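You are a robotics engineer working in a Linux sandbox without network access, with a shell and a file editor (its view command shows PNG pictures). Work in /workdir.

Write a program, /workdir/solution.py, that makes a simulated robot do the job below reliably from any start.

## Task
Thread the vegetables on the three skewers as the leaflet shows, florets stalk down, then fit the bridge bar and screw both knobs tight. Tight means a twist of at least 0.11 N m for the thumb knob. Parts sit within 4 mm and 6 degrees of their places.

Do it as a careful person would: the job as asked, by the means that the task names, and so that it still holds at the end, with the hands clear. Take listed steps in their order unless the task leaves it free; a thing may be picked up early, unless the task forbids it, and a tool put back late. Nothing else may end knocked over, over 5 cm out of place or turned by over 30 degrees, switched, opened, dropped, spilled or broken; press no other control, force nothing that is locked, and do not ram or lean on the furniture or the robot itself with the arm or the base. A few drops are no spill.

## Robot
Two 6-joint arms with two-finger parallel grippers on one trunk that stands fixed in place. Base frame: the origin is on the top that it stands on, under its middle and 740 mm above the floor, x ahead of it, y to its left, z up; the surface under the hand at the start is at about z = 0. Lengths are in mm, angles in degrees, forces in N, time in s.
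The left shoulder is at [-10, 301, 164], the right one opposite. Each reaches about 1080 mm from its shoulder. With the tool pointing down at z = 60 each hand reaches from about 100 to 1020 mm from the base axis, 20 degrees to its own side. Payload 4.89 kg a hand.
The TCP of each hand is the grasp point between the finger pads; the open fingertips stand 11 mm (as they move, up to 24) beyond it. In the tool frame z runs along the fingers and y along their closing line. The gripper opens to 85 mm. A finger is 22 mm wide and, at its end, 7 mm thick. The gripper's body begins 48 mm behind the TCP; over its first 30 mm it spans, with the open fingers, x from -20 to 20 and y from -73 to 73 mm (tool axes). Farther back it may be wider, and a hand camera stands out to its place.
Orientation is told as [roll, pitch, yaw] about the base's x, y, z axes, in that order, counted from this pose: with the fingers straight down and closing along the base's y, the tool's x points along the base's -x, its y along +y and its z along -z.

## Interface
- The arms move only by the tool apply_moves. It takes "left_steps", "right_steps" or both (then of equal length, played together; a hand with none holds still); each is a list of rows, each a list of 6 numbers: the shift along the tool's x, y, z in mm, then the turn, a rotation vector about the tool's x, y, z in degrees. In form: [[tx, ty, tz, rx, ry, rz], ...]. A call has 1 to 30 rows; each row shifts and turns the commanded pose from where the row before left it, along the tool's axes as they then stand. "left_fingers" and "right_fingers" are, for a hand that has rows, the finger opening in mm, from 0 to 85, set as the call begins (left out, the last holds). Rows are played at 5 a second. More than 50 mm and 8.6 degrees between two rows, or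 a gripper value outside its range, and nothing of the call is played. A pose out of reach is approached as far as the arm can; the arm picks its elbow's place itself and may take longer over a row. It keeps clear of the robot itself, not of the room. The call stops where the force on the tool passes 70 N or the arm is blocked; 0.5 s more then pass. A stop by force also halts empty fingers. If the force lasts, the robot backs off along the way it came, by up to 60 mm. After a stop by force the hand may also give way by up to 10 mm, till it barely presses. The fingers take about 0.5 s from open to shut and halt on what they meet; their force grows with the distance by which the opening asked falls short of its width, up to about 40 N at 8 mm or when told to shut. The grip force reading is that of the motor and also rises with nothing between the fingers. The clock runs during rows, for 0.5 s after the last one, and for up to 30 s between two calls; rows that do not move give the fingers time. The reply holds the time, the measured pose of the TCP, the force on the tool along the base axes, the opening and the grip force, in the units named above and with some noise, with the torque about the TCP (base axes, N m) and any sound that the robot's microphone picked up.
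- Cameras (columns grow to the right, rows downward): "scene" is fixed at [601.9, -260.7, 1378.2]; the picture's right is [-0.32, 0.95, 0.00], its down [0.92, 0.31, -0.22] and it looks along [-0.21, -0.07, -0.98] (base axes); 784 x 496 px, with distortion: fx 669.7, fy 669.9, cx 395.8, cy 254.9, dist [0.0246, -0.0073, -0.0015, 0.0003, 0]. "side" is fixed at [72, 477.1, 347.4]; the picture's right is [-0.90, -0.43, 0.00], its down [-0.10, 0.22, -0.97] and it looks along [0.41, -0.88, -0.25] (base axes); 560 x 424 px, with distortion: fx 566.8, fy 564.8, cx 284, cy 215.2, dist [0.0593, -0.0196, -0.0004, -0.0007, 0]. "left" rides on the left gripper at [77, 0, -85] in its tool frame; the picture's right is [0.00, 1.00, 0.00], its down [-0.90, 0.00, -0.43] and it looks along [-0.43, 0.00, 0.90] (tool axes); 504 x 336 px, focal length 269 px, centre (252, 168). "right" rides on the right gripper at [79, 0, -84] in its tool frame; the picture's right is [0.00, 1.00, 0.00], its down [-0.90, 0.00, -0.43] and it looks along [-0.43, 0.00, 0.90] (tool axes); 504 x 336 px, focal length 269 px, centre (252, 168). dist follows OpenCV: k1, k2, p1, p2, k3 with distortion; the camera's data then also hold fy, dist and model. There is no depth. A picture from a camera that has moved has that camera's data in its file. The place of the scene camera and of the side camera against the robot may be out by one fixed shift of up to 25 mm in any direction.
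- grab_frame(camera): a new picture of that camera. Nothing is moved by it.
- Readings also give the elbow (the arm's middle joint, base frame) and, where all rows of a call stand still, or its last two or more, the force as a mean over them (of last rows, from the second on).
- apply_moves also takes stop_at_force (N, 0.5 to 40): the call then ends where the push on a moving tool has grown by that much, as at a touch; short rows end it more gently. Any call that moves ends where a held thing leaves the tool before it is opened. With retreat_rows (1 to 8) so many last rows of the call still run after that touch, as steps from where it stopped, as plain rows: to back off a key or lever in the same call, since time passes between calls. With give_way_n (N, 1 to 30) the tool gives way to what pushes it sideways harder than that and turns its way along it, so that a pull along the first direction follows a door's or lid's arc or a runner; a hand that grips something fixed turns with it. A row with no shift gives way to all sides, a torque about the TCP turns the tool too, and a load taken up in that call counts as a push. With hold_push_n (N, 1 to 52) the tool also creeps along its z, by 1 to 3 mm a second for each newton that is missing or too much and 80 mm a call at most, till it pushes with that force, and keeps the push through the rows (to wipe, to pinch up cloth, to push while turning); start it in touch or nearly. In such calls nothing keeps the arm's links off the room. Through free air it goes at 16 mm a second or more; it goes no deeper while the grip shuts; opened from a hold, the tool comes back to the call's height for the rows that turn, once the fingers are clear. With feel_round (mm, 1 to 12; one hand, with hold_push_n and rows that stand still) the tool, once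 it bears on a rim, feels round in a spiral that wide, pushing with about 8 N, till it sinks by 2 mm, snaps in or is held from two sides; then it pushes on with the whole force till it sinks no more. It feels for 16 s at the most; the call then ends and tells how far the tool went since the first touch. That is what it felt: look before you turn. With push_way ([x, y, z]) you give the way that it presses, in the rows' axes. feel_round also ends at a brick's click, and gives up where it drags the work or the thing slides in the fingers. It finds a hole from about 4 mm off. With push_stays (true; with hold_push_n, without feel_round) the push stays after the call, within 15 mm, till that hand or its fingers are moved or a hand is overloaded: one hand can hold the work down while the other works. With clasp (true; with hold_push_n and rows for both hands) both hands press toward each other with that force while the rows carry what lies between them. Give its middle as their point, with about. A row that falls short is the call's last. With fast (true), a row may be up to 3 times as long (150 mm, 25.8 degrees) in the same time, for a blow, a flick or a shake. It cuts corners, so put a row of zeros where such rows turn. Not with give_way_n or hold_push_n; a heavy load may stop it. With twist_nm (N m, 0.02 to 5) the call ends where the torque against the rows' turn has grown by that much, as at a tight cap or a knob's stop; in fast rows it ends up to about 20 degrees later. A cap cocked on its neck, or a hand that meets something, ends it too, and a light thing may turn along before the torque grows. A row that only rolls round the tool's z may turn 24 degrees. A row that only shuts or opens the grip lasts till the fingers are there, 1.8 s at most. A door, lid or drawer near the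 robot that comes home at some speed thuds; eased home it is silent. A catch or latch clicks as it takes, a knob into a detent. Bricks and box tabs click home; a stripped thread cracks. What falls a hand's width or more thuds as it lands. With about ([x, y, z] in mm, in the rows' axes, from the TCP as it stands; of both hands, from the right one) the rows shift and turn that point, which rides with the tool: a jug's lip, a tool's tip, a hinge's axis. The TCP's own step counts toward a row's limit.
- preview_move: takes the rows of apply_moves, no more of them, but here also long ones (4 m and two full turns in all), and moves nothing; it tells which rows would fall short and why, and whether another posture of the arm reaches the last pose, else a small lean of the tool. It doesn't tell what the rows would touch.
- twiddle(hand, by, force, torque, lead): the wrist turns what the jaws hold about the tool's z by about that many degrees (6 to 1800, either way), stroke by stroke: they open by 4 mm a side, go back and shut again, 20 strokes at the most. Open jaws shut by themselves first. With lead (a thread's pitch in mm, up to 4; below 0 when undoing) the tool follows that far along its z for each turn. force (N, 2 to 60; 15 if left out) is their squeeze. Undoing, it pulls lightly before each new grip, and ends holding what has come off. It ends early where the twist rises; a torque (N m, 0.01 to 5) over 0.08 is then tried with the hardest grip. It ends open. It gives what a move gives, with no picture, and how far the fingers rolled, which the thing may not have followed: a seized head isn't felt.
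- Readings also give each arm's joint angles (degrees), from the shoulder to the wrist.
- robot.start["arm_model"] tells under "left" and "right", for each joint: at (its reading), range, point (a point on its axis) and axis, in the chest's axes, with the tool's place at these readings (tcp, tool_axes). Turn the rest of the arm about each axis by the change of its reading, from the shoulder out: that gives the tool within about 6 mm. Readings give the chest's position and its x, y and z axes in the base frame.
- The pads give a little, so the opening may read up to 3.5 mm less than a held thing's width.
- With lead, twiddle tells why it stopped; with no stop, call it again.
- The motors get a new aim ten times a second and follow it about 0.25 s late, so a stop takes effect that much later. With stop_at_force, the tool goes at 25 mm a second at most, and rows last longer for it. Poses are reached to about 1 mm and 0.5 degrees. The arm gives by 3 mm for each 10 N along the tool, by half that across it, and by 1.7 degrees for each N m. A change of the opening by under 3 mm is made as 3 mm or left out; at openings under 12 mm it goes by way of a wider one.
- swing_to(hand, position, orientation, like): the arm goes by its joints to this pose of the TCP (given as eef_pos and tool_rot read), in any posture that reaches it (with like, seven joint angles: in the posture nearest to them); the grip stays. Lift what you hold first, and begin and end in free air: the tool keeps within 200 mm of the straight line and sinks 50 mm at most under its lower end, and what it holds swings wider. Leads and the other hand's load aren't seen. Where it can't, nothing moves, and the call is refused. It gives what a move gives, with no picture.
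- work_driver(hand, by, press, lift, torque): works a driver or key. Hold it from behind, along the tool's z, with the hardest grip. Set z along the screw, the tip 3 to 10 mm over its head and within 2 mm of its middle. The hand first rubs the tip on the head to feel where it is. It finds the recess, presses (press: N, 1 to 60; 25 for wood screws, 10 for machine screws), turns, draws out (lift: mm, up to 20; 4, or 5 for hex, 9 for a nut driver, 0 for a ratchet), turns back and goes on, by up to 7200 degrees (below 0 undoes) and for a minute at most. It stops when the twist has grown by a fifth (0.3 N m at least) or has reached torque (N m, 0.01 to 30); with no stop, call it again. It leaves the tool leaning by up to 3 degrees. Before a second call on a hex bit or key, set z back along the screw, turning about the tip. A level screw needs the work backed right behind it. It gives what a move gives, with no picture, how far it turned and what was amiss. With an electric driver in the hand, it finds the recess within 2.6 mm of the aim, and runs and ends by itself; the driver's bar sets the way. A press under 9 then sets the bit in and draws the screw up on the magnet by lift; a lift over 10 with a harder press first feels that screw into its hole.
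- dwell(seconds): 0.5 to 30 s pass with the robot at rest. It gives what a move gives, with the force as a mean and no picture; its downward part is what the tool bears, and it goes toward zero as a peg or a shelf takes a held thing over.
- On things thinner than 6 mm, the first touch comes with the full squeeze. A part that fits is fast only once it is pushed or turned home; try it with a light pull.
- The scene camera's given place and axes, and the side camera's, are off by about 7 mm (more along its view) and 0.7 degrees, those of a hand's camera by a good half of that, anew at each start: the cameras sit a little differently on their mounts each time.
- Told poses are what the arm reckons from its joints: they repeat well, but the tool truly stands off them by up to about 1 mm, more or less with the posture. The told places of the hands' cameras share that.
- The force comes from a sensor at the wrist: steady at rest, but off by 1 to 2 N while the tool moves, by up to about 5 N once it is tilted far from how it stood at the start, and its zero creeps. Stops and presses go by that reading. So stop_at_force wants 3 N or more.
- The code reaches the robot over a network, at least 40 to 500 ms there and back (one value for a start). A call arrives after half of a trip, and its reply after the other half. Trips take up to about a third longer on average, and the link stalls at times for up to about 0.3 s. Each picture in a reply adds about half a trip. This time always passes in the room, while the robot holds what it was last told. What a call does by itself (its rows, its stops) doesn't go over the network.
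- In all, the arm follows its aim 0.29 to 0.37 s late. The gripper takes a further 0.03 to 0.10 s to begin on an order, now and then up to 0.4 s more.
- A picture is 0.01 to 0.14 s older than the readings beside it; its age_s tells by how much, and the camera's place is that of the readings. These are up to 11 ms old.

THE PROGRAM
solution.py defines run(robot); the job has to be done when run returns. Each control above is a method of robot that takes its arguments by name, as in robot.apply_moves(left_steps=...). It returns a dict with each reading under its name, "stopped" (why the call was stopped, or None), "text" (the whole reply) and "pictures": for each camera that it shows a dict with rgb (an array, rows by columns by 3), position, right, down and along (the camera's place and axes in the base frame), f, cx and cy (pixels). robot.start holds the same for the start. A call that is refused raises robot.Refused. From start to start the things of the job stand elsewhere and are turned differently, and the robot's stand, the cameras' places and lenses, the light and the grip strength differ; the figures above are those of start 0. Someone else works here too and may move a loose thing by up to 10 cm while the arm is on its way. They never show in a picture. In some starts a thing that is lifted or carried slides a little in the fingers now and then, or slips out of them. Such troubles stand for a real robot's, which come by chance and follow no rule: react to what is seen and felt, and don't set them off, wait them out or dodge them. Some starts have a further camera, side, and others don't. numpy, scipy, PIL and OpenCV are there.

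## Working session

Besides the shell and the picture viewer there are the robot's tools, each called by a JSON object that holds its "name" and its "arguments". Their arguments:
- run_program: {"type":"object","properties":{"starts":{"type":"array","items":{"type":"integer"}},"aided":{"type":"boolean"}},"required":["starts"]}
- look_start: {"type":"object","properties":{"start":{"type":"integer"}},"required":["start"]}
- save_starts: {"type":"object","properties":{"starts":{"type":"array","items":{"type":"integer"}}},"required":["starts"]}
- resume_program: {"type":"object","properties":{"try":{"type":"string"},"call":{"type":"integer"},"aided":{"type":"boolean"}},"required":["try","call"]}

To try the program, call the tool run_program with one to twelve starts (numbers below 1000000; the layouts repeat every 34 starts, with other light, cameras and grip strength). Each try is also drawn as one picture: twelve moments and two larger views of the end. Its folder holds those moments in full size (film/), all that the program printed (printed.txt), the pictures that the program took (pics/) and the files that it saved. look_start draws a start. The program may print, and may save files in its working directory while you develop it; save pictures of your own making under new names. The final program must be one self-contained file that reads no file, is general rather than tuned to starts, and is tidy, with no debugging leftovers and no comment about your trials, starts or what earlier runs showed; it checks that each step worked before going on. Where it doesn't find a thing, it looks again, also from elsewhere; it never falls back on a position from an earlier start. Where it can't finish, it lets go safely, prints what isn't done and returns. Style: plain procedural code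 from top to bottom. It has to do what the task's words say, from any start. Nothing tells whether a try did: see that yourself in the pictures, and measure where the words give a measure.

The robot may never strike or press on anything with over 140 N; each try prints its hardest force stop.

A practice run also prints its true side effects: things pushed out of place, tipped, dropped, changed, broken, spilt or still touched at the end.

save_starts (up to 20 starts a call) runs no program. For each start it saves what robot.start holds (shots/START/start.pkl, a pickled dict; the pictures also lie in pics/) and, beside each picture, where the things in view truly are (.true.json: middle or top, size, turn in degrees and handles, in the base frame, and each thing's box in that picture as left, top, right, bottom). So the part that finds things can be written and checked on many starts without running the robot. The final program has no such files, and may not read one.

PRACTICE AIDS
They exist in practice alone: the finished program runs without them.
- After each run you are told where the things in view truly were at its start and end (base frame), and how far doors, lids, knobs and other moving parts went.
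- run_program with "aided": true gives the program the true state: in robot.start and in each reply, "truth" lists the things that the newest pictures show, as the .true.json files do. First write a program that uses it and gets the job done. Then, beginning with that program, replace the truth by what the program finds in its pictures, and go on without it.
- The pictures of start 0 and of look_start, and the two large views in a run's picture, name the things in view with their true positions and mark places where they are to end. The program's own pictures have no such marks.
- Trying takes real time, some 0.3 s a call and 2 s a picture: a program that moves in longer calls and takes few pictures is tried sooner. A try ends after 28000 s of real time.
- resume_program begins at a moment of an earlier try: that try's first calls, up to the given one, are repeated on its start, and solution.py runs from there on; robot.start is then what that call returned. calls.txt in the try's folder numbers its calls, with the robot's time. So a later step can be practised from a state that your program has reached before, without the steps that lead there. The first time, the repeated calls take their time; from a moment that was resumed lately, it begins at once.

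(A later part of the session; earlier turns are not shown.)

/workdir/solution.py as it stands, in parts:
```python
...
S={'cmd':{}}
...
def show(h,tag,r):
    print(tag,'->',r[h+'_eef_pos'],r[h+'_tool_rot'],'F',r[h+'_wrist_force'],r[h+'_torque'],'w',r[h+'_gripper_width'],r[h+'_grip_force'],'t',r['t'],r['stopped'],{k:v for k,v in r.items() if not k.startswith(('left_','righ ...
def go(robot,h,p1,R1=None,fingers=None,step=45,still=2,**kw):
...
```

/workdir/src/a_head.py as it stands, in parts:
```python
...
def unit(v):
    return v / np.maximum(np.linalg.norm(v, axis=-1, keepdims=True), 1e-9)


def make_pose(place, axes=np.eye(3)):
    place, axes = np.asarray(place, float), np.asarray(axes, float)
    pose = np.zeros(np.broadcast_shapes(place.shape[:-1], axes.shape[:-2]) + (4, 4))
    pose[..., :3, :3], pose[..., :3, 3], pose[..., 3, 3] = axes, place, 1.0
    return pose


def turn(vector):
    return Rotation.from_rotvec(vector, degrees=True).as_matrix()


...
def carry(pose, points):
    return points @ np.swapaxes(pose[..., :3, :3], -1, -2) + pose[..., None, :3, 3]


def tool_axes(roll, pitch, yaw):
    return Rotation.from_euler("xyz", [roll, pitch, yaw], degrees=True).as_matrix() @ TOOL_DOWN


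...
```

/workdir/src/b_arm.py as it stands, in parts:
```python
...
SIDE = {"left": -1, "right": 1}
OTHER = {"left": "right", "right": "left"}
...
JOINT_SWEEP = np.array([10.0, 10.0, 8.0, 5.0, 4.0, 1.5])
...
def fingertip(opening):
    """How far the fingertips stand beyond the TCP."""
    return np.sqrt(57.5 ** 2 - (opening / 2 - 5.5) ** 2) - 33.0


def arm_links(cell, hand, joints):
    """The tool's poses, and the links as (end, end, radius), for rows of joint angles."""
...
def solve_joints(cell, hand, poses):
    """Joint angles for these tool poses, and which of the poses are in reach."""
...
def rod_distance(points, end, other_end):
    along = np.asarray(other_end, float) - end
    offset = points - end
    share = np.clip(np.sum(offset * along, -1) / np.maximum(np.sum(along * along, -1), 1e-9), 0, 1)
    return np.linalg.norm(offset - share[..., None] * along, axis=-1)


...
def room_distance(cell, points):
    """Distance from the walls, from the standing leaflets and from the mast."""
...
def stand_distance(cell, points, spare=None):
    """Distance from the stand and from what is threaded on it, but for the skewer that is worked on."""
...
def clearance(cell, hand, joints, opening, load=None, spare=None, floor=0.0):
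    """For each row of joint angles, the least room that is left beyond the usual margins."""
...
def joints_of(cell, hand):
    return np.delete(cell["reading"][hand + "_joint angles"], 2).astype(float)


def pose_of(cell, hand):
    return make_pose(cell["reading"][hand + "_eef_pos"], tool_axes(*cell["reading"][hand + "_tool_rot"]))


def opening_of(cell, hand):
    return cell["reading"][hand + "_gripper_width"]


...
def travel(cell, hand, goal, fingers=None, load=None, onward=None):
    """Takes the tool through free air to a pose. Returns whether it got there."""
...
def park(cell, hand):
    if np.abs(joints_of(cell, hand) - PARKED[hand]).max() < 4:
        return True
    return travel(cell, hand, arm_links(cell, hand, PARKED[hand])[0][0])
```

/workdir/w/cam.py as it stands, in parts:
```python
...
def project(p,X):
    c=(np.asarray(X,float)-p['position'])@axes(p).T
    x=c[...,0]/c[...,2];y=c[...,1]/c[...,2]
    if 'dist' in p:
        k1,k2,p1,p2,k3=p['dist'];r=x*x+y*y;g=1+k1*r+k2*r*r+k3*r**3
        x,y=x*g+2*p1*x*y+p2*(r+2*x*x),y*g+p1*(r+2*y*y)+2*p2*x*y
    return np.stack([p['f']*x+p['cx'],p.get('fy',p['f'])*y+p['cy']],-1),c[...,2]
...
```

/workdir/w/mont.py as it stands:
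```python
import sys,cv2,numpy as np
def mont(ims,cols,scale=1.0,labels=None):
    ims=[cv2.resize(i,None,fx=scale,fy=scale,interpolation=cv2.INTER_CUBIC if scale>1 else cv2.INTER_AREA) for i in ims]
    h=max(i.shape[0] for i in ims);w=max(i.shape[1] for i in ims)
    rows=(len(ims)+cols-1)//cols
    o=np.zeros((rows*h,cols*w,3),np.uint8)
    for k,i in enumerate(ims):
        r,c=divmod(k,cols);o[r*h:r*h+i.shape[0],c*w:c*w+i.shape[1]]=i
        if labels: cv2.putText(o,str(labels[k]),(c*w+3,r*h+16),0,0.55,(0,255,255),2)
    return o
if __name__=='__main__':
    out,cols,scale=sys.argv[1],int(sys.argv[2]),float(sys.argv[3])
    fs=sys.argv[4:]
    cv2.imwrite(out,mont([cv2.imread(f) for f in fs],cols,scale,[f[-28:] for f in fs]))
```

```bash
cd /workdir/src; cat > c_view.py <<'E'
# ---------------------------------------------------------------- pictures

WOOD_TINT = np.array([0.22, -0.28])


def camera_pose(picture):
    axes = np.array([picture["right"], picture["down"], picture["along"]], float).T
    return make_pose(picture["position"], Rotation.from_matrix(axes).as_matrix())


def project(view, points):
    local = (points - view["eye"][:3, 3]) @ view["eye"][:3, :3]
    return view["f"] * local[..., :2] / np.maximum(local[..., 2:], 1.0) + view["middle"]


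def rays(view, pixels):
    flat = (np.asarray(pixels, float) - view["middle"]) / view["f"]
    return unit(np.concatenate([flat, np.ones_like(flat[..., :1])], -1)) @ view["eye"][:3, :3].T


def on_level(view, pixels, z):
    way = rays(view, pixels)
    return view["eye"][:3, 3] + way * (z - view["eye"][2, 3]) / np.minimum(way[..., 2:], -1e-3)


def sample(image, pixels, outside=0.0):
    """The image's values at these places, between the pixels too."""
    pixels = np.asarray(pixels, float)
    where = [pixels[..., 1] - 0.5, pixels[..., 0] - 0.5]
    planes = [ndimage.map_coordinates(plane, where, order=1, cval=outside)
              for plane in np.moveaxis(np.atleast_3d(image), -1, 0)]
    return planes[0] if image.ndim == 2 else np.stack(planes, -1)


def fill_hull(image, pixels, value=1):
    hull = cv2.convexHull(np.clip((pixels - 0.5) * 16, -3e5, 3e5).round().astype(np.int32))
    cv2.fillConvexPoly(image, hull, value, shift=4)


def colour_gains(pictures):
    """Gains that make white neutral and give the table its usual brightness."""
    pixels = np.vstack([cv2.blur(picture["rgb"].astype(np.float32), (5, 5))[::3, ::3].reshape(-1, 3) for picture in pictures])
    pixels = pixels[(pixels.max(1) > 60) & (pixels.max(1) < 245)] + 1
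    tint = np.log(pixels[:, ::2] / pixels[:, 1:2])
    counts = ndimage.gaussian_filter(np.histogram2d(*tint.T, bins=200, range=[[-1, 1], [-1, 1]])[0], 2.5)
    pairs = counts * np.roll(counts, -np.round(WOOD_TINT * 100).astype(int), (0, 1))
    white = (np.array(np.unravel_index(np.argmax(pairs), pairs.shape)) - 99.5) / 100
    wood = np.linalg.norm(tint - white - WOOD_TINT, axis=1) < 0.08
    return np.exp([-white[0], 0, -white[1]]) * 105 / np.median(pixels[wood, 1])


def finger_cover(view):
    """The pixels that the hand's own fingers hide."""
    y, tip = view["opening"] / 2, fingertip(view["opening"])
    cover = np.zeros(view["raw"].shape[:2], np.uint8)
    for side in (-1, 1):
        for wide, ys, zs in ((11, (0, 8), (0, -38)), (9, (0, 13), (-7, -38)), (16, (1, 34), (-38, -60))):
            corners = [(x, side * (y + b), tip + c) for x in (-wide, wide) for b in ys for c in zs]
            fill_hull(cover, project(view, carry(view["tool"], np.array(corners))))
    return cover


def make_view(cell, hand, picture):
    """A hand camera's picture with even colours and with the camera's corrected place."""
    view = {"hand": hand, "raw": picture["rgb"], "told": camera_pose(picture), "f": picture["f"],
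            "middle": np.array([picture["cx"], picture["cy"]]), "tool": pose_of(cell, hand),
            "opening": opening_of(cell, hand),
            "arms": [(end[0], other_end[0], radius) for arm in SIDE
                     for end, other_end, radius in arm_links(cell, arm, joints_of(cell, arm))[1][:4 if arm == hand else 8]]}
    develop(cell, view)
    return view


def develop(cell, view):
    hand = view["hand"]
    view["eye"] = view["told"] @ cell["camera_error"][hand]
    view["rgb"] = view["raw"].astype(np.float32) * cell["gains"][hand].astype(np.float32)
    soft = cv2.GaussianBlur(view["rgb"], (0, 0), 0.8) + 4
    view["red"], view["blue"] = np.log(soft[..., 0] / soft[..., 1]), np.log(soft[..., 2] / soft[..., 1])
    view["light"] = soft[..., 1]
    margin = 5 if hand in cell["calibrated"] else 25
    view["free"] = 1 - cv2.dilate(finger_cover(view), cv2.getStructuringElement(cv2.MORPH_ELLIPSE, (margin, margin)))


def look(cell, hand):
    return make_view(cell, hand, cell["robot"].grab_frame(camera=hand)["pictures"][hand])


def is_wood(view):
    return (np.hypot(view["red"] - 0.23, (view["blue"] + 0.29) / 1.5) < 0.105) & (view["light"] > 25) & (view["light"] < 175)


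def sight_is_free(cell, hand, joints, target):
    """For rows of joint angles: whether nothing big stands between the hand's camera and the target."""
    pose, links = arm_links(cell, hand, joints)
    eye = (pose @ cell["mount"][hand])[:, :3, 3]
    line = target + np.linspace(0.12, 0.9, 12)[:, None] * (eye - target)[:, None]
    gap = room_distance(cell, line)
    if cell["stand"] is not None and np.linalg.norm(target - cell["stand"][:3, 3]) > 75:
        gap = np.minimum(gap, stand_distance(cell, line) + 6)
    for end, other_end, radius in links[:4] + arm_links(cell, OTHER[hand], joints_of(cell, OTHER[hand]))[1]:
        gap = np.minimum(gap, rod_distance(line, end[:, None], other_end[:, None]) - radius)
    return gap.min(axis=1) > 14


def viewpoints(cell, hand, target, distance, earlier=(), slant=25.0):
    """Tool poses that show the target from a side other than the earlier views', the handiest first."""
    mount = cell["mount"][hand]
    axes = np.array([tool_axes(roll, pitch, yaw) for yaw in range(-180, 180, 20) for pitch in (-35, -18, 0, 22, 45)
                     for roll in (-25, 0, 25)])
    spots = unit(np.array([[x, y, 1.0] for x in (-0.4, 0, 0.4) for y in (-0.25, 0.0)])) * distance
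    ways = (axes @ mount[:3, :3] @ spots.T).transpose(0, 2, 1).reshape(-1, 3)
    axes, off_middle = np.repeat(axes, len(spots), axis=0), np.tile(np.linalg.norm(spots[:, :2], axis=1) / distance, len(axes))
    poses = make_pose(target - ways - axes @ mount[:3, 3], axes)
    joints, good = solve_joints(cell, hand, poses)
    steep = np.degrees(np.arccos(-ways[:, 2] / distance))
    cost = (np.linalg.norm((joints - joints_of(cell, hand)) * JOINT_SWEEP, axis=1) / 25 + abs(steep - slant)
            + 15 * off_middle + 0.2 * np.degrees(np.arccos(np.clip(-axes[:, 2, 2], -1, 1))))
    for view in earlier:
        apart = np.degrees(np.arccos(np.clip(unit(ways) @ unit(target - view["eye"][:3, 3]), -1, 1)))
        cost += 2.5 * np.maximum(42 - apart, 0)
    order = [k for k in np.argsort(cost) if good[k] and steep[k] < 58][:500]
    if not order:
        return poses[:0], cost[:0]
    good = (clearance(cell, hand, joints[order], 85.0, floor=52.0) > 5) & sight_is_free(cell, hand, joints[order], target)
    return poses[order][good], cost[order][good]


def look_at(cell, hand, target, distance, earlier=(), slant=25.0, fingers=85.0):
    for pose in viewpoints(cell, hand, target, distance, earlier, slant)[0][:40:8]:
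        if travel(cell, hand, pose, fingers):
            return look(cell, hand)
    return None


E
cat > ../w/dev_data.py <<'E'
import pickle
def run(robot):
    st=robot.start
    cell=dict(robot=robot,reading=st,shoulder={h:np.array(st['arm_model'][h]['point'][0])+st['chest position'] for h in SIDE},stacks=[[],[],[]],bar_on=False,stand=None,calibrated=set(),
      camera_error={h:np.eye(4) for h in SIDE},gains={h:colour_gains([st['pictures'][h]]) for h in SIDE})
    cell['mount']={h:np.linalg.inv(pose_of(cell,h))@camera_pose(st['pictures'][h]) for h in SIDE}
    T=st['truth'];S=[t for t in T if t['name']=='roasting stand'][0]
    nom=min((-140,-240,-440,-540),key=lambda n:abs(n-S['centre'][1]))
    cell.update(far_wall=740,side_wall=nom-400,leaflets=[(510,nom-215,nom+275),(570,nom+530,nom+960)],stand=make_pose(S['centre'][:2]+[0],turn([0,0,S['yaw']%180-180])))
    V=[]
    def keep(v,tag,**k):
        if v is None: print('no view',tag);return
        V.append(dict({a:b for a,b in v.items() if a in('hand','raw','told','f','middle','tool','opening','arms')},tag=tag,**k))
    for h in SIDE: keep(make_view(cell,h,st['pictures'][h]),'start')
    KIND={'corn':'corn','pepp':'pepper','cour':'courgette','core':'floret','thum':'knob','brid':'bar'}
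    todo=[t for t in T if t['name'][:4] in KIND]
    for h in ('left','right'):
        if h=='right' and nom>-200: break
        if not park(cell,OTHER[h]): print('park failed',cell['reading']['stopped'])
        y0=230 if h=='left' else -300
        ys=np.linspace(y0,max(nom-400+110,-560 if h=='left' else -2000),4 if h=='left' else 3)
        ys=ys if h=='left' else ys[1:]
        for k,(x,yy) in enumerate(((470,ys),(200,ys[::-1]))):
            for y in yy:
                keep(look_at(cell,h,np.array([x,y,0.]),400,slant=10),'survey')
        c=np.array([350,-100 if h=='left' else -330,270.])
        for yaw,w,d in ((0,85,0),(-55,55,0),(55,25,0),(0,55,90)):
            if travel(cell,h,make_pose(c+[0,d,0],tool_axes(0,-10,0)@turn([0,0,yaw])),w): keep(look(cell,h),'calib')
            else: print('calib move failed',h,yaw)
        c=np.array(S['centre'],float)
        for yaw,z in ((0,155),(50,175)):
            if travel(cell,h,make_pose([c[0],c[1],z],tool_axes(0,0,S['yaw']%180-90+yaw)),40): keep(look(cell,h),'stand')
        for t in sorted(todo,key=lambda t:-t['centre'][1]):
            c=np.array(t['centre'],float);vs=[]
            if h=='left' and nom<-200 and c[1]<-480: continue
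            for k in range(2):
                v=look_at(cell,h,c,185 if t['name'][:4]!='brid' else 220,vs)
                keep(v,KIND[t['name'][:4]],truth=t)
                if v is None: break
                vs.append(v)
            if vs: todo.remove(t)
    pickle.dump(dict(views=V,truth=T),open('views.pkl','wb'))
    print(len(V),'views; left out',[(t['name'],t['centre']) for t in todo])
E
cat a_head.py b_arm.py c_view.py ../w/dev_data.py > ../solution.py
```

```text
(no output)
```

{"name": "run_program", "arguments": {"starts": [3,6,20], "aided": true}}

```text
start 3: the program ran to its end; ended at 201 s after 128 calls; force stops 0; side effects: none; picture: runs/006_start3/film.png
truly, at the start (base frame, mm): roasting stand middle [345.0, -155.0, 62.0], turned -98.0 degrees; corn cob round middle [179.0, -93.0, 11.0], turned -121.0 degrees; pepper square middle [300.0, -349.0, 14.0], turned -86.0 degrees; courgette round middle [103.0, 1.0, 10.0], turned -115.0 degrees; cored floret middle [249.0, -436.0, 17.0], turned -101.0 degrees; courgette round middle [554.0, 217.0, 10.0], turned 179.0 degrees; cored floret middle [400.0, -482.0, 16.0], turned 40.0 degrees; corn cob round middle [530.0, 120.0, 11.0], turned -122.0 degrees; pepper square middle [164.0, -284.0, 6.0], turned -106.0 degrees; pepper square middle [493.0, -296.0, 12.0], turned -80.0 degrees; courgette round middle [321.0, 115.0, 18.0], turned -127.0 degrees; cored floret middle [362.0, -326.0, 24.0], turned -77.0 degrees; corn cob round middle [347.0, 47.0, 19.0], turned -75.0 degrees; bridge bar middle [477.0, -159.0, 5.0], turned -79.0 degrees; thumb knob middle [343.0, 205.0, 9.0], turned -117.0 degrees; thumb knob middle [212.0, -182.0, 9.0], turned 129.0 degrees
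truly, at the end (base frame, mm): roasting stand middle [345.0, -155.0, 62.0], turned -98.0 degrees; corn cob round middle [179.0, -93.0, 11.0], turned -121.0 degrees; pepper square middle [300.0, -349.0, 14.0], turned -86.0 degrees; courgette round middle [103.0, 1.0, 10.0], turned -115.0 degrees; cored floret middle [249.0, -436.0, 17.0], turned -101.0 degrees; courgette round middle [554.0, 217.0, 10.0], turned 179.0 degrees; cored floret middle [400.0, -482.0, 16.0], turned 40.0 degrees; corn cob round middle [530.0, 120.0, 11.0], turned -122.0 degrees; pepper square middle [164.0, -284.0, 6.0], turned -106.0 degrees; pepper square middle [493.0, -296.0, 12.0], turned -80.0 degrees; courgette round middle [321.0, 115.0, 18.0], turned -127.0 degrees; cored floret middle [362.0, -326.0, 24.0], turned -77.0 degrees; corn cob round middle [347.0, 47.0, 19.0], turned -75.0 degrees; bridge bar middle [477.0, -159.0, 5.0], turned -79.0 degrees; thumb knob middle [343.0, 205.0, 9.0], turned -117.0 degrees; thumb knob middle [212.0, -182.0, 9.0], turned 129.0 degrees
no view corn
44 views; left out [('corn cob round', [530.0, 120.0, 11.0])]

start 6: the program ran to its end; ended at 219 s after 129 calls; force stops 0; side effects: none; picture: runs/006_start6/film.png
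truly, at the start (base frame, mm): roasting stand middle [382.0, -125.0, 62.0], turned -85.0 degrees; corn cob round middle [114.0, -104.0, 11.0], turned 63.0 degrees; pepper square middle [462.0, -491.0, 6.0], turned 28.0 degrees; courgette round middle [623.0, 116.0, 10.0], turned 113.0 degrees; cored floret middle [466.0, -279.0, 17.0], turned 153.0 degrees; courgette round middle [280.0, 3.0, 16.0], turned -72.0 degrees; cored floret middle [261.0, -470.0, 17.0], turned 152.0 degrees; corn cob round middle [214.0, 118.0, 11.0], turned 112.0 degrees; pepper square middle [306.0, -348.0, 14.0], turned 18.0 degrees; pepper square middle [129.0, -265.0, 6.0], turned -90.0 degrees; courgette round middle [262.0, -65.0, 10.0], turned 57.0 degrees; cored floret middle [393.0, -312.0, 24.0], turned -142.0 degrees; corn cob round middle [453.0, 166.0, 18.0], turned 68.0 degrees; bridge bar middle [473.0, -128.0, 5.0], turned -87.0 degrees; thumb knob middle [282.0, -217.0, 9.0], turned 106.0 degrees; thumb knob middle [360.0, -481.0, 9.0], turned 14.0 degrees
truly, at the end (base frame, mm): roasting stand middle [382.0, -125.0, 62.0], turned -85.0 degrees; corn cob round middle [114.0, -104.0, 11.0], turned 63.0 degrees; pepper square middle [462.0, -491.0, 6.0], turned 28.0 degrees; courgette round middle [623.0, 116.0, 10.0], turned 113.0 degrees; cored floret middle [466.0, -279.0, 17.0], turned 153.0 degrees; courgette round middle [280.0, 3.0, 16.0], turned -72.0 degrees; cored floret middle [261.0, -470.0, 17.0], turned 152.0 degrees; pepper square middle [306.0, -348.0, 14.0], turned 18.0 degrees; pepper square middle [129.0, -265.0, 6.0], turned -90.0 degrees; courgette round middle [262.0, -65.0, 10.0], turned 57.0 degrees; cored floret middle [393.0, -312.0,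 24.0], turned -142.0 degrees; corn cob round middle [453.0, 166.0, 18.0], turned 68.0 degrees; bridge bar middle [473.0, -128.0, 5.0], turned -87.0 degrees; thumb knob middle [282.0, -217.0, 9.0], turned 106.0 degrees; thumb knob middle [360.0, -481.0, 9.0], turned 14.0 degrees; prep board middle [378.0, -373.0, 4.0], turned -90.0 degrees
no view courgette
44 views; left out [('courgette round', [623.0, 116.0, 10.0])]

start 20: the program ran to its end; ended at 273 s after 162 calls; force stops 0; side effects: none; picture: runs/006_start20/film.png
truly, at the start (base frame, mm): roasting stand middle [368.0, -540.0, 62.0], turned -90.0 degrees; corn cob round middle [431.0, -263.0, 19.0], turned -155.0 degrees; pepper square middle [189.0, -557.0, 6.0], turned 98.0 degrees; courgette round middle [459.0, -425.0, 10.0], turned -22.0 degrees; cored floret middle [119.0, -786.0, 16.0], turned -42.0 degrees; courgette round middle [425.0, -136.0, 10.0], turned -171.0 degrees; cored floret middle [129.0, -678.0, 16.0], turned -23.0 degrees; corn cob round middle [432.0, -338.0, 19.0], turned 36.0 degrees; pepper square middle [201.0, -835.0, 6.0], turned 160.0 degrees; pepper square middle [208.0, -628.0, 6.0], turned -67.0 degrees; courgette round middle [350.0, -337.0, 18.0], turned 116.0 degrees; cored floret middle [274.0, -558.0, 16.0], turned -70.0 degrees; corn cob round middle [209.0, -374.0, 17.0], turned 112.0 degrees; bridge bar middle [459.0, -553.0, 5.0], turned -89.0 degrees; thumb knob middle [210.0, -493.0, 9.0], turned 34.0 degrees; thumb knob middle [198.0, -699.0, 9.0], turned -7.0 degrees
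truly, at the end (base frame, mm): roasting stand middle [368.0, -540.0, 62.0], turned -90.0 degrees; corn cob round middle [431.0, -263.0, 19.0], turned -155.0 degrees; pepper square middle [189.0, -557.0, 6.0], turned 98.0 degrees; courgette round middle [459.0, -425.0, 10.0], turned -22.0 degrees; cored floret middle [119.0, -786.0, 16.0], turned -42.0 degrees; courgette round middle [425.0, -136.0, 10.0], turned -171.0 degrees; cored floret middle [129.0, -678.0, 16.0], turned -23.0 degrees; corn cob round middle [432.0, -338.0, 19.0], turned 36.0 degrees; pepper square middle [201.0, -835.0, 6.0], turned 160.0 degrees; pepper square middle [208.0, -628.0, 6.0], turned -67.0 degrees; courgette round middle [350.0, -337.0, 18.0], turned 116.0 degrees; cored floret middle [274.0, -558.0, 16.0], turned -70.0 degrees; corn cob round middle [209.0, -374.0, 17.0], turned 112.0 degrees; bridge bar middle [459.0, -553.0, 5.0], turned -89.0 degrees; thumb knob middle [210.0, -493.0, 9.0], turned 34.0 degrees; thumb knob middle [198.0, -699.0, 9.0], turned -7.0 degrees
54 views; left out []
```

```bash
cd /workdir/w; cat > ds.py <<'E'
import sys,pickle,glob,os
sys.path.insert(0,'/workdir/w')
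from mont import mont
for f in sorted(glob.glob('/workdir/src/[a-y]_*.py')): exec(compile(open(f).read(),f,'exec'))
def load(run):
    D=pickle.load(open(glob.glob(f'/workdir/runs/{run}*/views.pkl')[0],'rb'))
    V=D['views']
    cell=dict(shoulder={'left':np.array([60.,420,164]),'right':np.array([60.,-420,164])},stacks=[[],[],[]],bar_on=False,stand=None,calibrated=set(),camera_error={h:np.eye(4) for h in SIDE})
    cell['gains']={h:colour_gains([{'rgb':v['raw']} for v in V if v['hand']==h and v['tag'] in('start','survey')]) for h in SIDE}
    for v in V: develop(cell,v)
    return cell,V,D['truth']
def bgr(v): return np.clip(v['rgb'][...,::-1],0,255).astype('u1').copy()
def crop(v,c,r=45,k=2,im=None):
    u=project(v,np.array(c,float))
    return cv2.resize(cv2.getRectSubPix(bgr(v) if im is None else im,(2*r,2*r),(float(u[0]-.5),float(u[1]-.5))),None,fx=k,fy=k,interpolation=cv2.INTER_CUBIC)
E
python3 - <<'E'
from ds import *
cell,V,T=load('006_start3')
cv2.imwrite('a.png',mont([bgr(v) for v in V if v['tag'] in('survey','calib')],4,0.9))
ims=[]
for r in('006_start3','006_start6','006_start20'):
    cell,V,T=load(r)
    ims+=[crop(v,v['truth']['centre'],42,2.2) for v in V if v['tag'] in('floret','knob')]
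    ims+=[crop(v,v['truth']['centre'],42,2.2) for v in V if v['tag'] in('pepper','corn','courgette') and v['truth']['tilt']]
cv2.imwrite('b.png',mont(ims,10))
E
```

```text
(no output)
```

View /workdir/w/a.png

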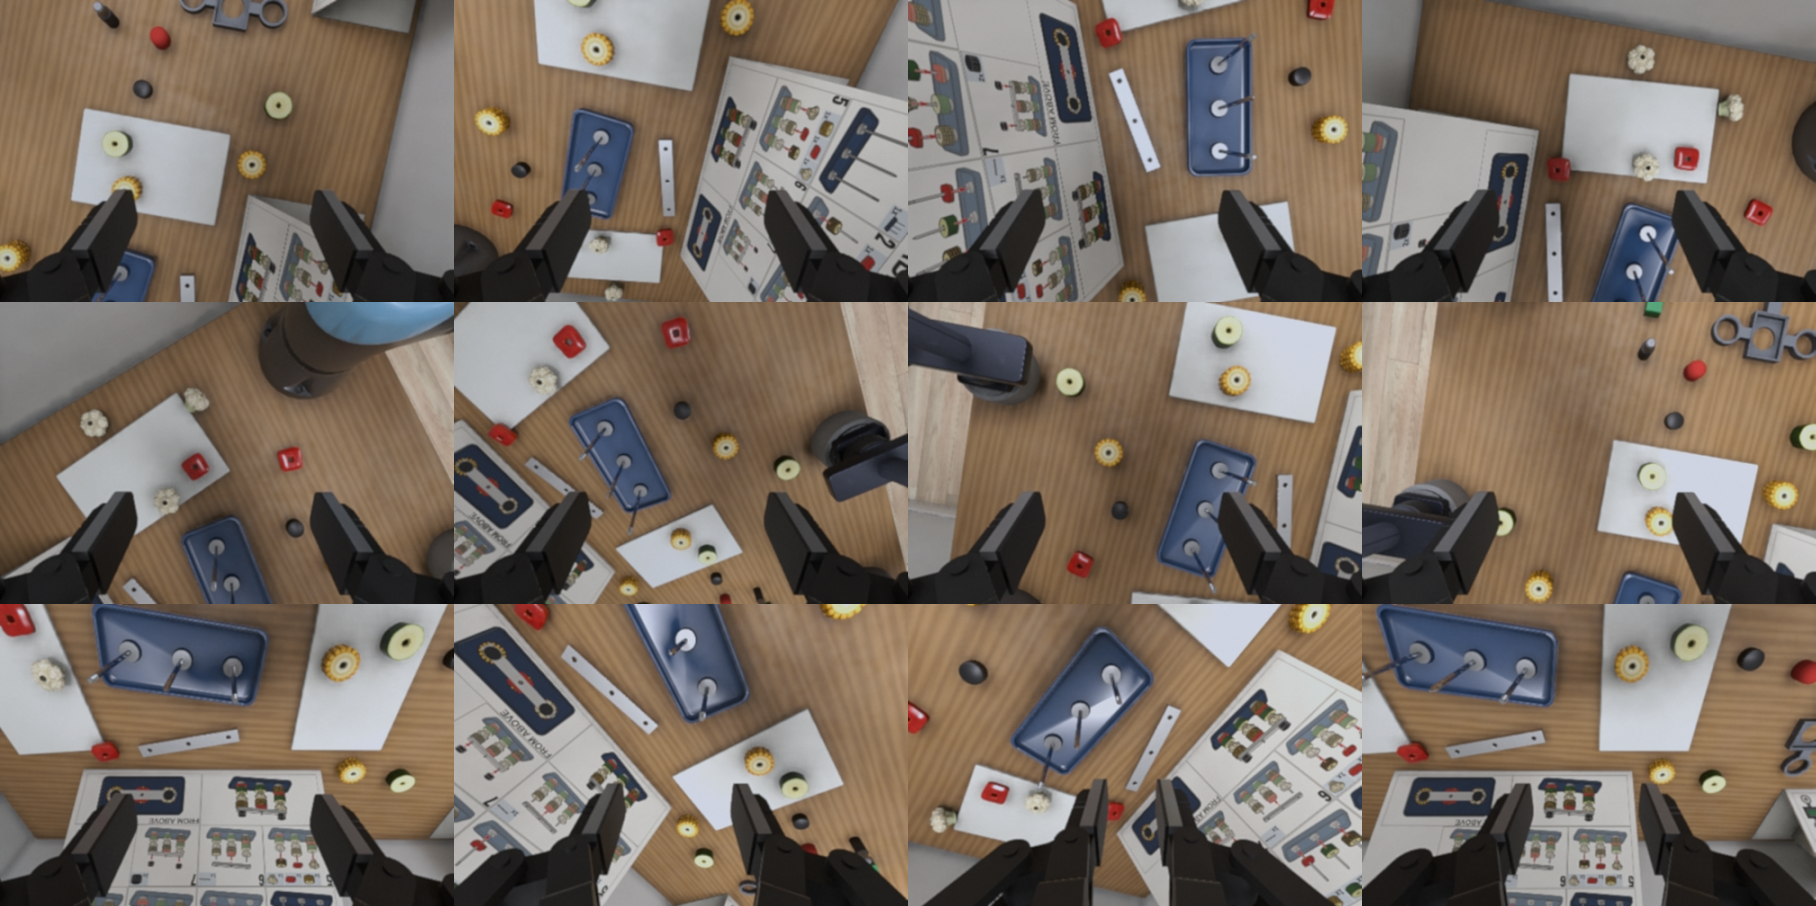

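View /workdir/w/b.png

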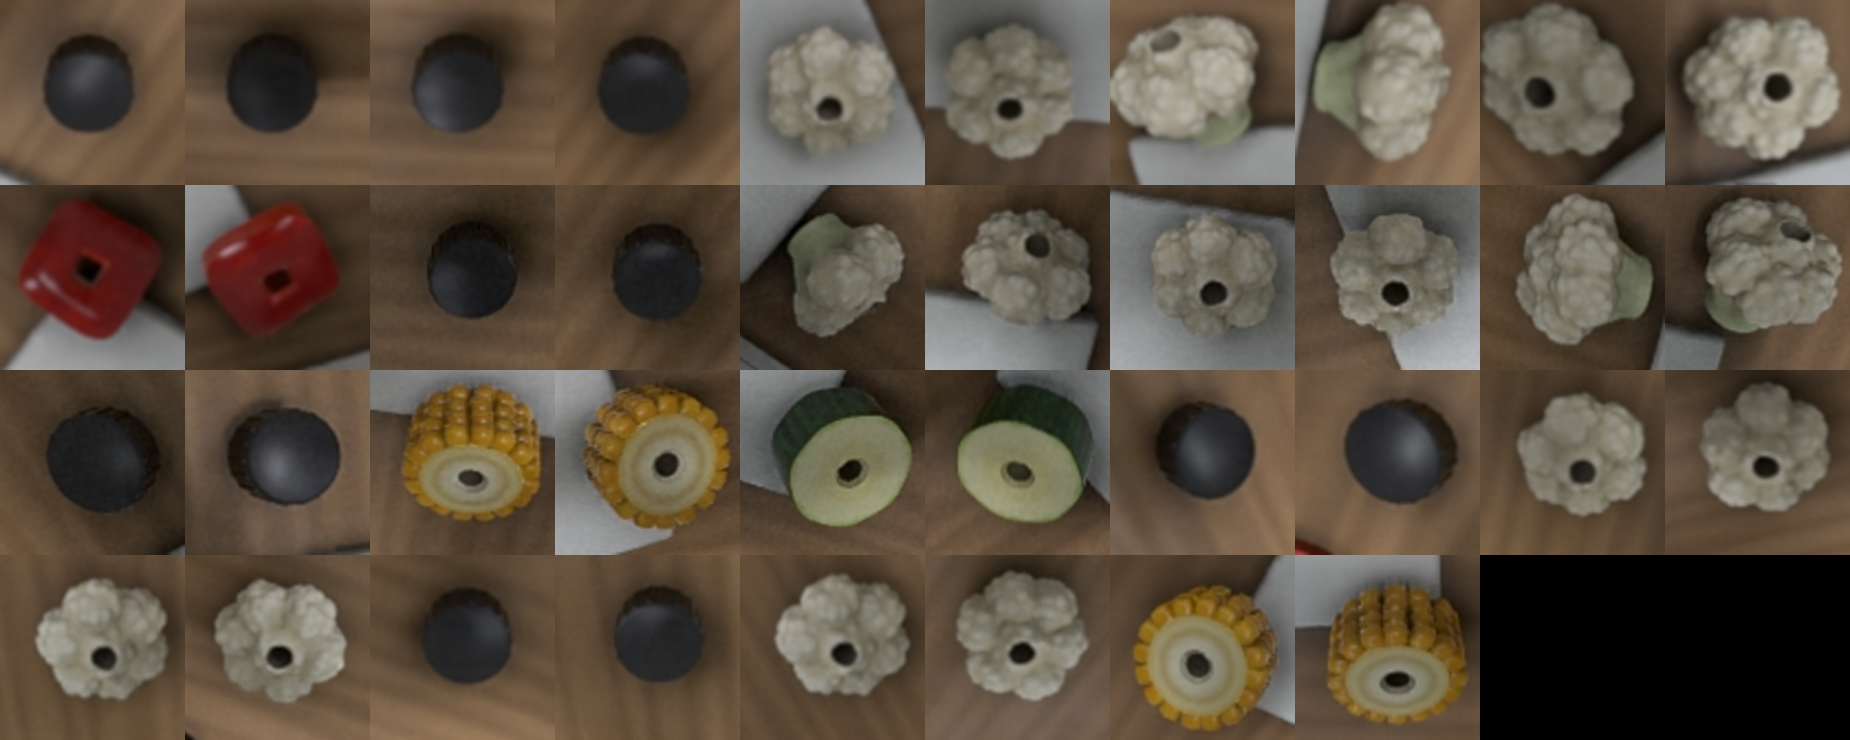

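```bash
cd /workdir/w; cat > t_cal.py <<'E'
from ds import *
import time
def twist(x): return make_pose(x[:3],turn(x[3:]))
def feats(v):
    g=np.clip(v['rgb'].mean(2),0,255).astype('u1')
    k,d=cv2.SIFT_create(900,contrastThreshold=0.02,enable_precise_upscale=True).detectAndCompute(g,cv2.erode(v['free'],np.ones((9,9),'u1')))
    return np.array([p.pt for p in k])+.5,d
def matches(V):
    F=[feats(v) for v in V];M=[]
    for i,j in itertools.combinations(range(len(V)),2):
        if F[i][1] is None or F[j][1] is None or len(F[j][0])<3: continue
        m=[a for a,b in cv2.BFMatcher().knnMatch(F[i][1],F[j][1],k=2) if a.distance<0.72*b.distance]
        if len(m)<12 or np.linalg.norm(V[i]['told'][:3,3]-V[j]['told'][:3,3])<30: continue
        n=lambda v,p:unit(np.c_[(p-v['middle'])/v['f'],np.ones(len(p))])
        M.append((i,j,n(V[i],F[i][0][[a.queryIdx for a in m]]),n(V[j],F[j][0][[a.trainIdx for a in m]])))
    return M
def resid(x,V,M,df=0):
    D=twist(x[:6]);out=[]
    for i,j,a,b in M:
        if len(x)>6: a=unit(a*[1,1,1+x[6]/100]);b=unit(b*[1,1,1+x[6]/100])
        A=V[i]['told']@D;B=V[j]['told']@D;t=unit(B[:3,3]-A[:3,3]);a=a@A[:3,:3].T;b=b@B[:3,:3].T
        na=np.cross(t,a);nb=np.cross(t,b)
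        out.append(269*np.sum(na*b,1)/np.sqrt(np.sum(na*na+nb*nb,1)+1e-9)*min(1,(40/len(a))**.5))
    return np.concatenate(out)
def cal(V,M=None,n=6):
    M=M or matches(V);x=np.zeros(n)
    for sc in (2,0.3):
        x=optimize.least_squares(lambda x:np.r_[resid(x,V,M),0.2*x[:6]/[3,3,3,.3,.3,.3]],x,loss='cauchy',f_scale=sc).x
    r=resid(x,V,M)
    return x,len(M),len(r),np.median(abs(r))
if __name__=='__main__':
  np.set_printoptions(precision=2,suppress=True)
  for r,h in(('006_start3','left'),('006_start6','left'),('006_start20','left'),('006_start20','right')):
    cell,V,T=load(r);V=[v for v in V if v['hand']==h]
    M=matches(V)
    print(r,h,'mount',(np.linalg.inv(V[0]['tool'])@V[0]['told'])[:3,3])
    print('  all',*cal(V,M));print('  all+f',*cal(V,M,7))
    for tags in(('calib',),('survey','start'),('calib','survey','start'),('calib','survey','start','stand')):
        print('  ',tags,*cal(V,[m for m in M if V[m[0]]['tag'] in tags and V[m[1]]['tag'] in tags]))
E
python3 t_cal.py
```

```text
006_start3 left mount [ 76.55  -0.15 -84.83]
  all [ 1.14  2.35  1.46 -0.11  0.16 -0.1 ] 378 9674 21.175491492764273
  all+f [ 1.15  2.37  0.82 -0.11  0.16 -0.1   0.23] 378 9674 21.182032692226407
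   ('calib',) [ 0.99  2.38  1.35 -0.17  0.21 -0.15] 6 670 0.12551729328529249
   ('survey', 'start') [ 1.35  2.24  1.41 -0.15  0.15 -0.12] 31 901 11.143694307824202
   ('calib', 'survey', 'start') [ 1.04  2.31  1.46 -0.14  0.19 -0.11] 66 3137 0.42242082832628797
   ('calib', 'survey', 'start', 'stand') [ 1.18  2.46  1.52 -0.11  0.17 -0.11] 90 3836 0.9601084074189119
006_start6 left mount [ 76.7   0.5 -85. ]
  all [-2.78  1.09 -2.12 -0.19 -0.05  0.21] 430 10175 32.36310688004638
  all+f [-2.79  1.09 -2.23 -0.19 -0.05  0.21  0.04] 430 10175 32.34473736893135
   ('calib',) [-3.12  0.14  0.79 -0.08  0.03  0.  ] 6 475 0.15813117252905123
   ('survey', 'start') [-2.63  1.53 -2.86 -0.11 -0.06  0.23] 36 996 15.166825532588952
   ('calib', 'survey', 'start') [-2.63  1.05 -2.59 -0.18 -0.07  0.23] 70 2598 5.217620211778174
   ('calib', 'survey', 'start', 'stand') [-2.68  0.74 -2.44 -0.23 -0.07  0.22] 95 3309 5.963680097690382
006_start20 left mount [ 76.9  -0.3 -84.6]
  all [-2.4  -2.   -3.22 -0.06  0.03  0.47] 147 3238 19.92295634233007
  all+f [-2.42 -1.81 -3.9  -0.04  0.03  0.47  0.18] 147 3238 19.96627868010145
   ('calib',) [-1.35 -2.71 -1.98 -0.07 -0.13  0.51] 6 346 0.1884042463130769
   ('survey', 'start') [-6.96 -0.68 -4.08 -0.    0.72  0.6 ] 30 678 40.79510485095149
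   ('calib', 'survey', 'start') [-2.2  -2.69 -3.18 -0.13  0.    0.48] 67 1886 9.961549876009812
   ('calib', 'survey', 'start', 'stand') [-2.2  -2.69 -3.18 -0.13  0.    0.48] 67 1886 9.961549876009812
006_start20 right mount [ 76.16  -0.83 -83.53]
  all [-2.05  3.17 -1.24 -0.22 -0.1  -0.38] 288 6726 29.693104081627048
  all+f [-2.05  3.19 -1.46 -0.21 -0.1  -0.38  0.11] 288 6726 29.65891367068206
   ('calib',) [-2.37  2.19  0.5  -0.23  0.03 -0.57] 6 586 0.24723228029078093
   ('survey', 'start') [  1.98 -26.73  -8.66  -5.21  -1.25  -0.99] 9 228 9.820571109321037
   ('calib', 'survey', 'start') [-1.88  2.9  -0.36 -0.24 -0.1  -0.34] 30 1140 4.177691278710468
   ('calib', 'survey', 'start', 'stand') [-1.98  3.01 -0.68 -0.25 -0.08 -0.37] 48 1604 7.255175343383079
```

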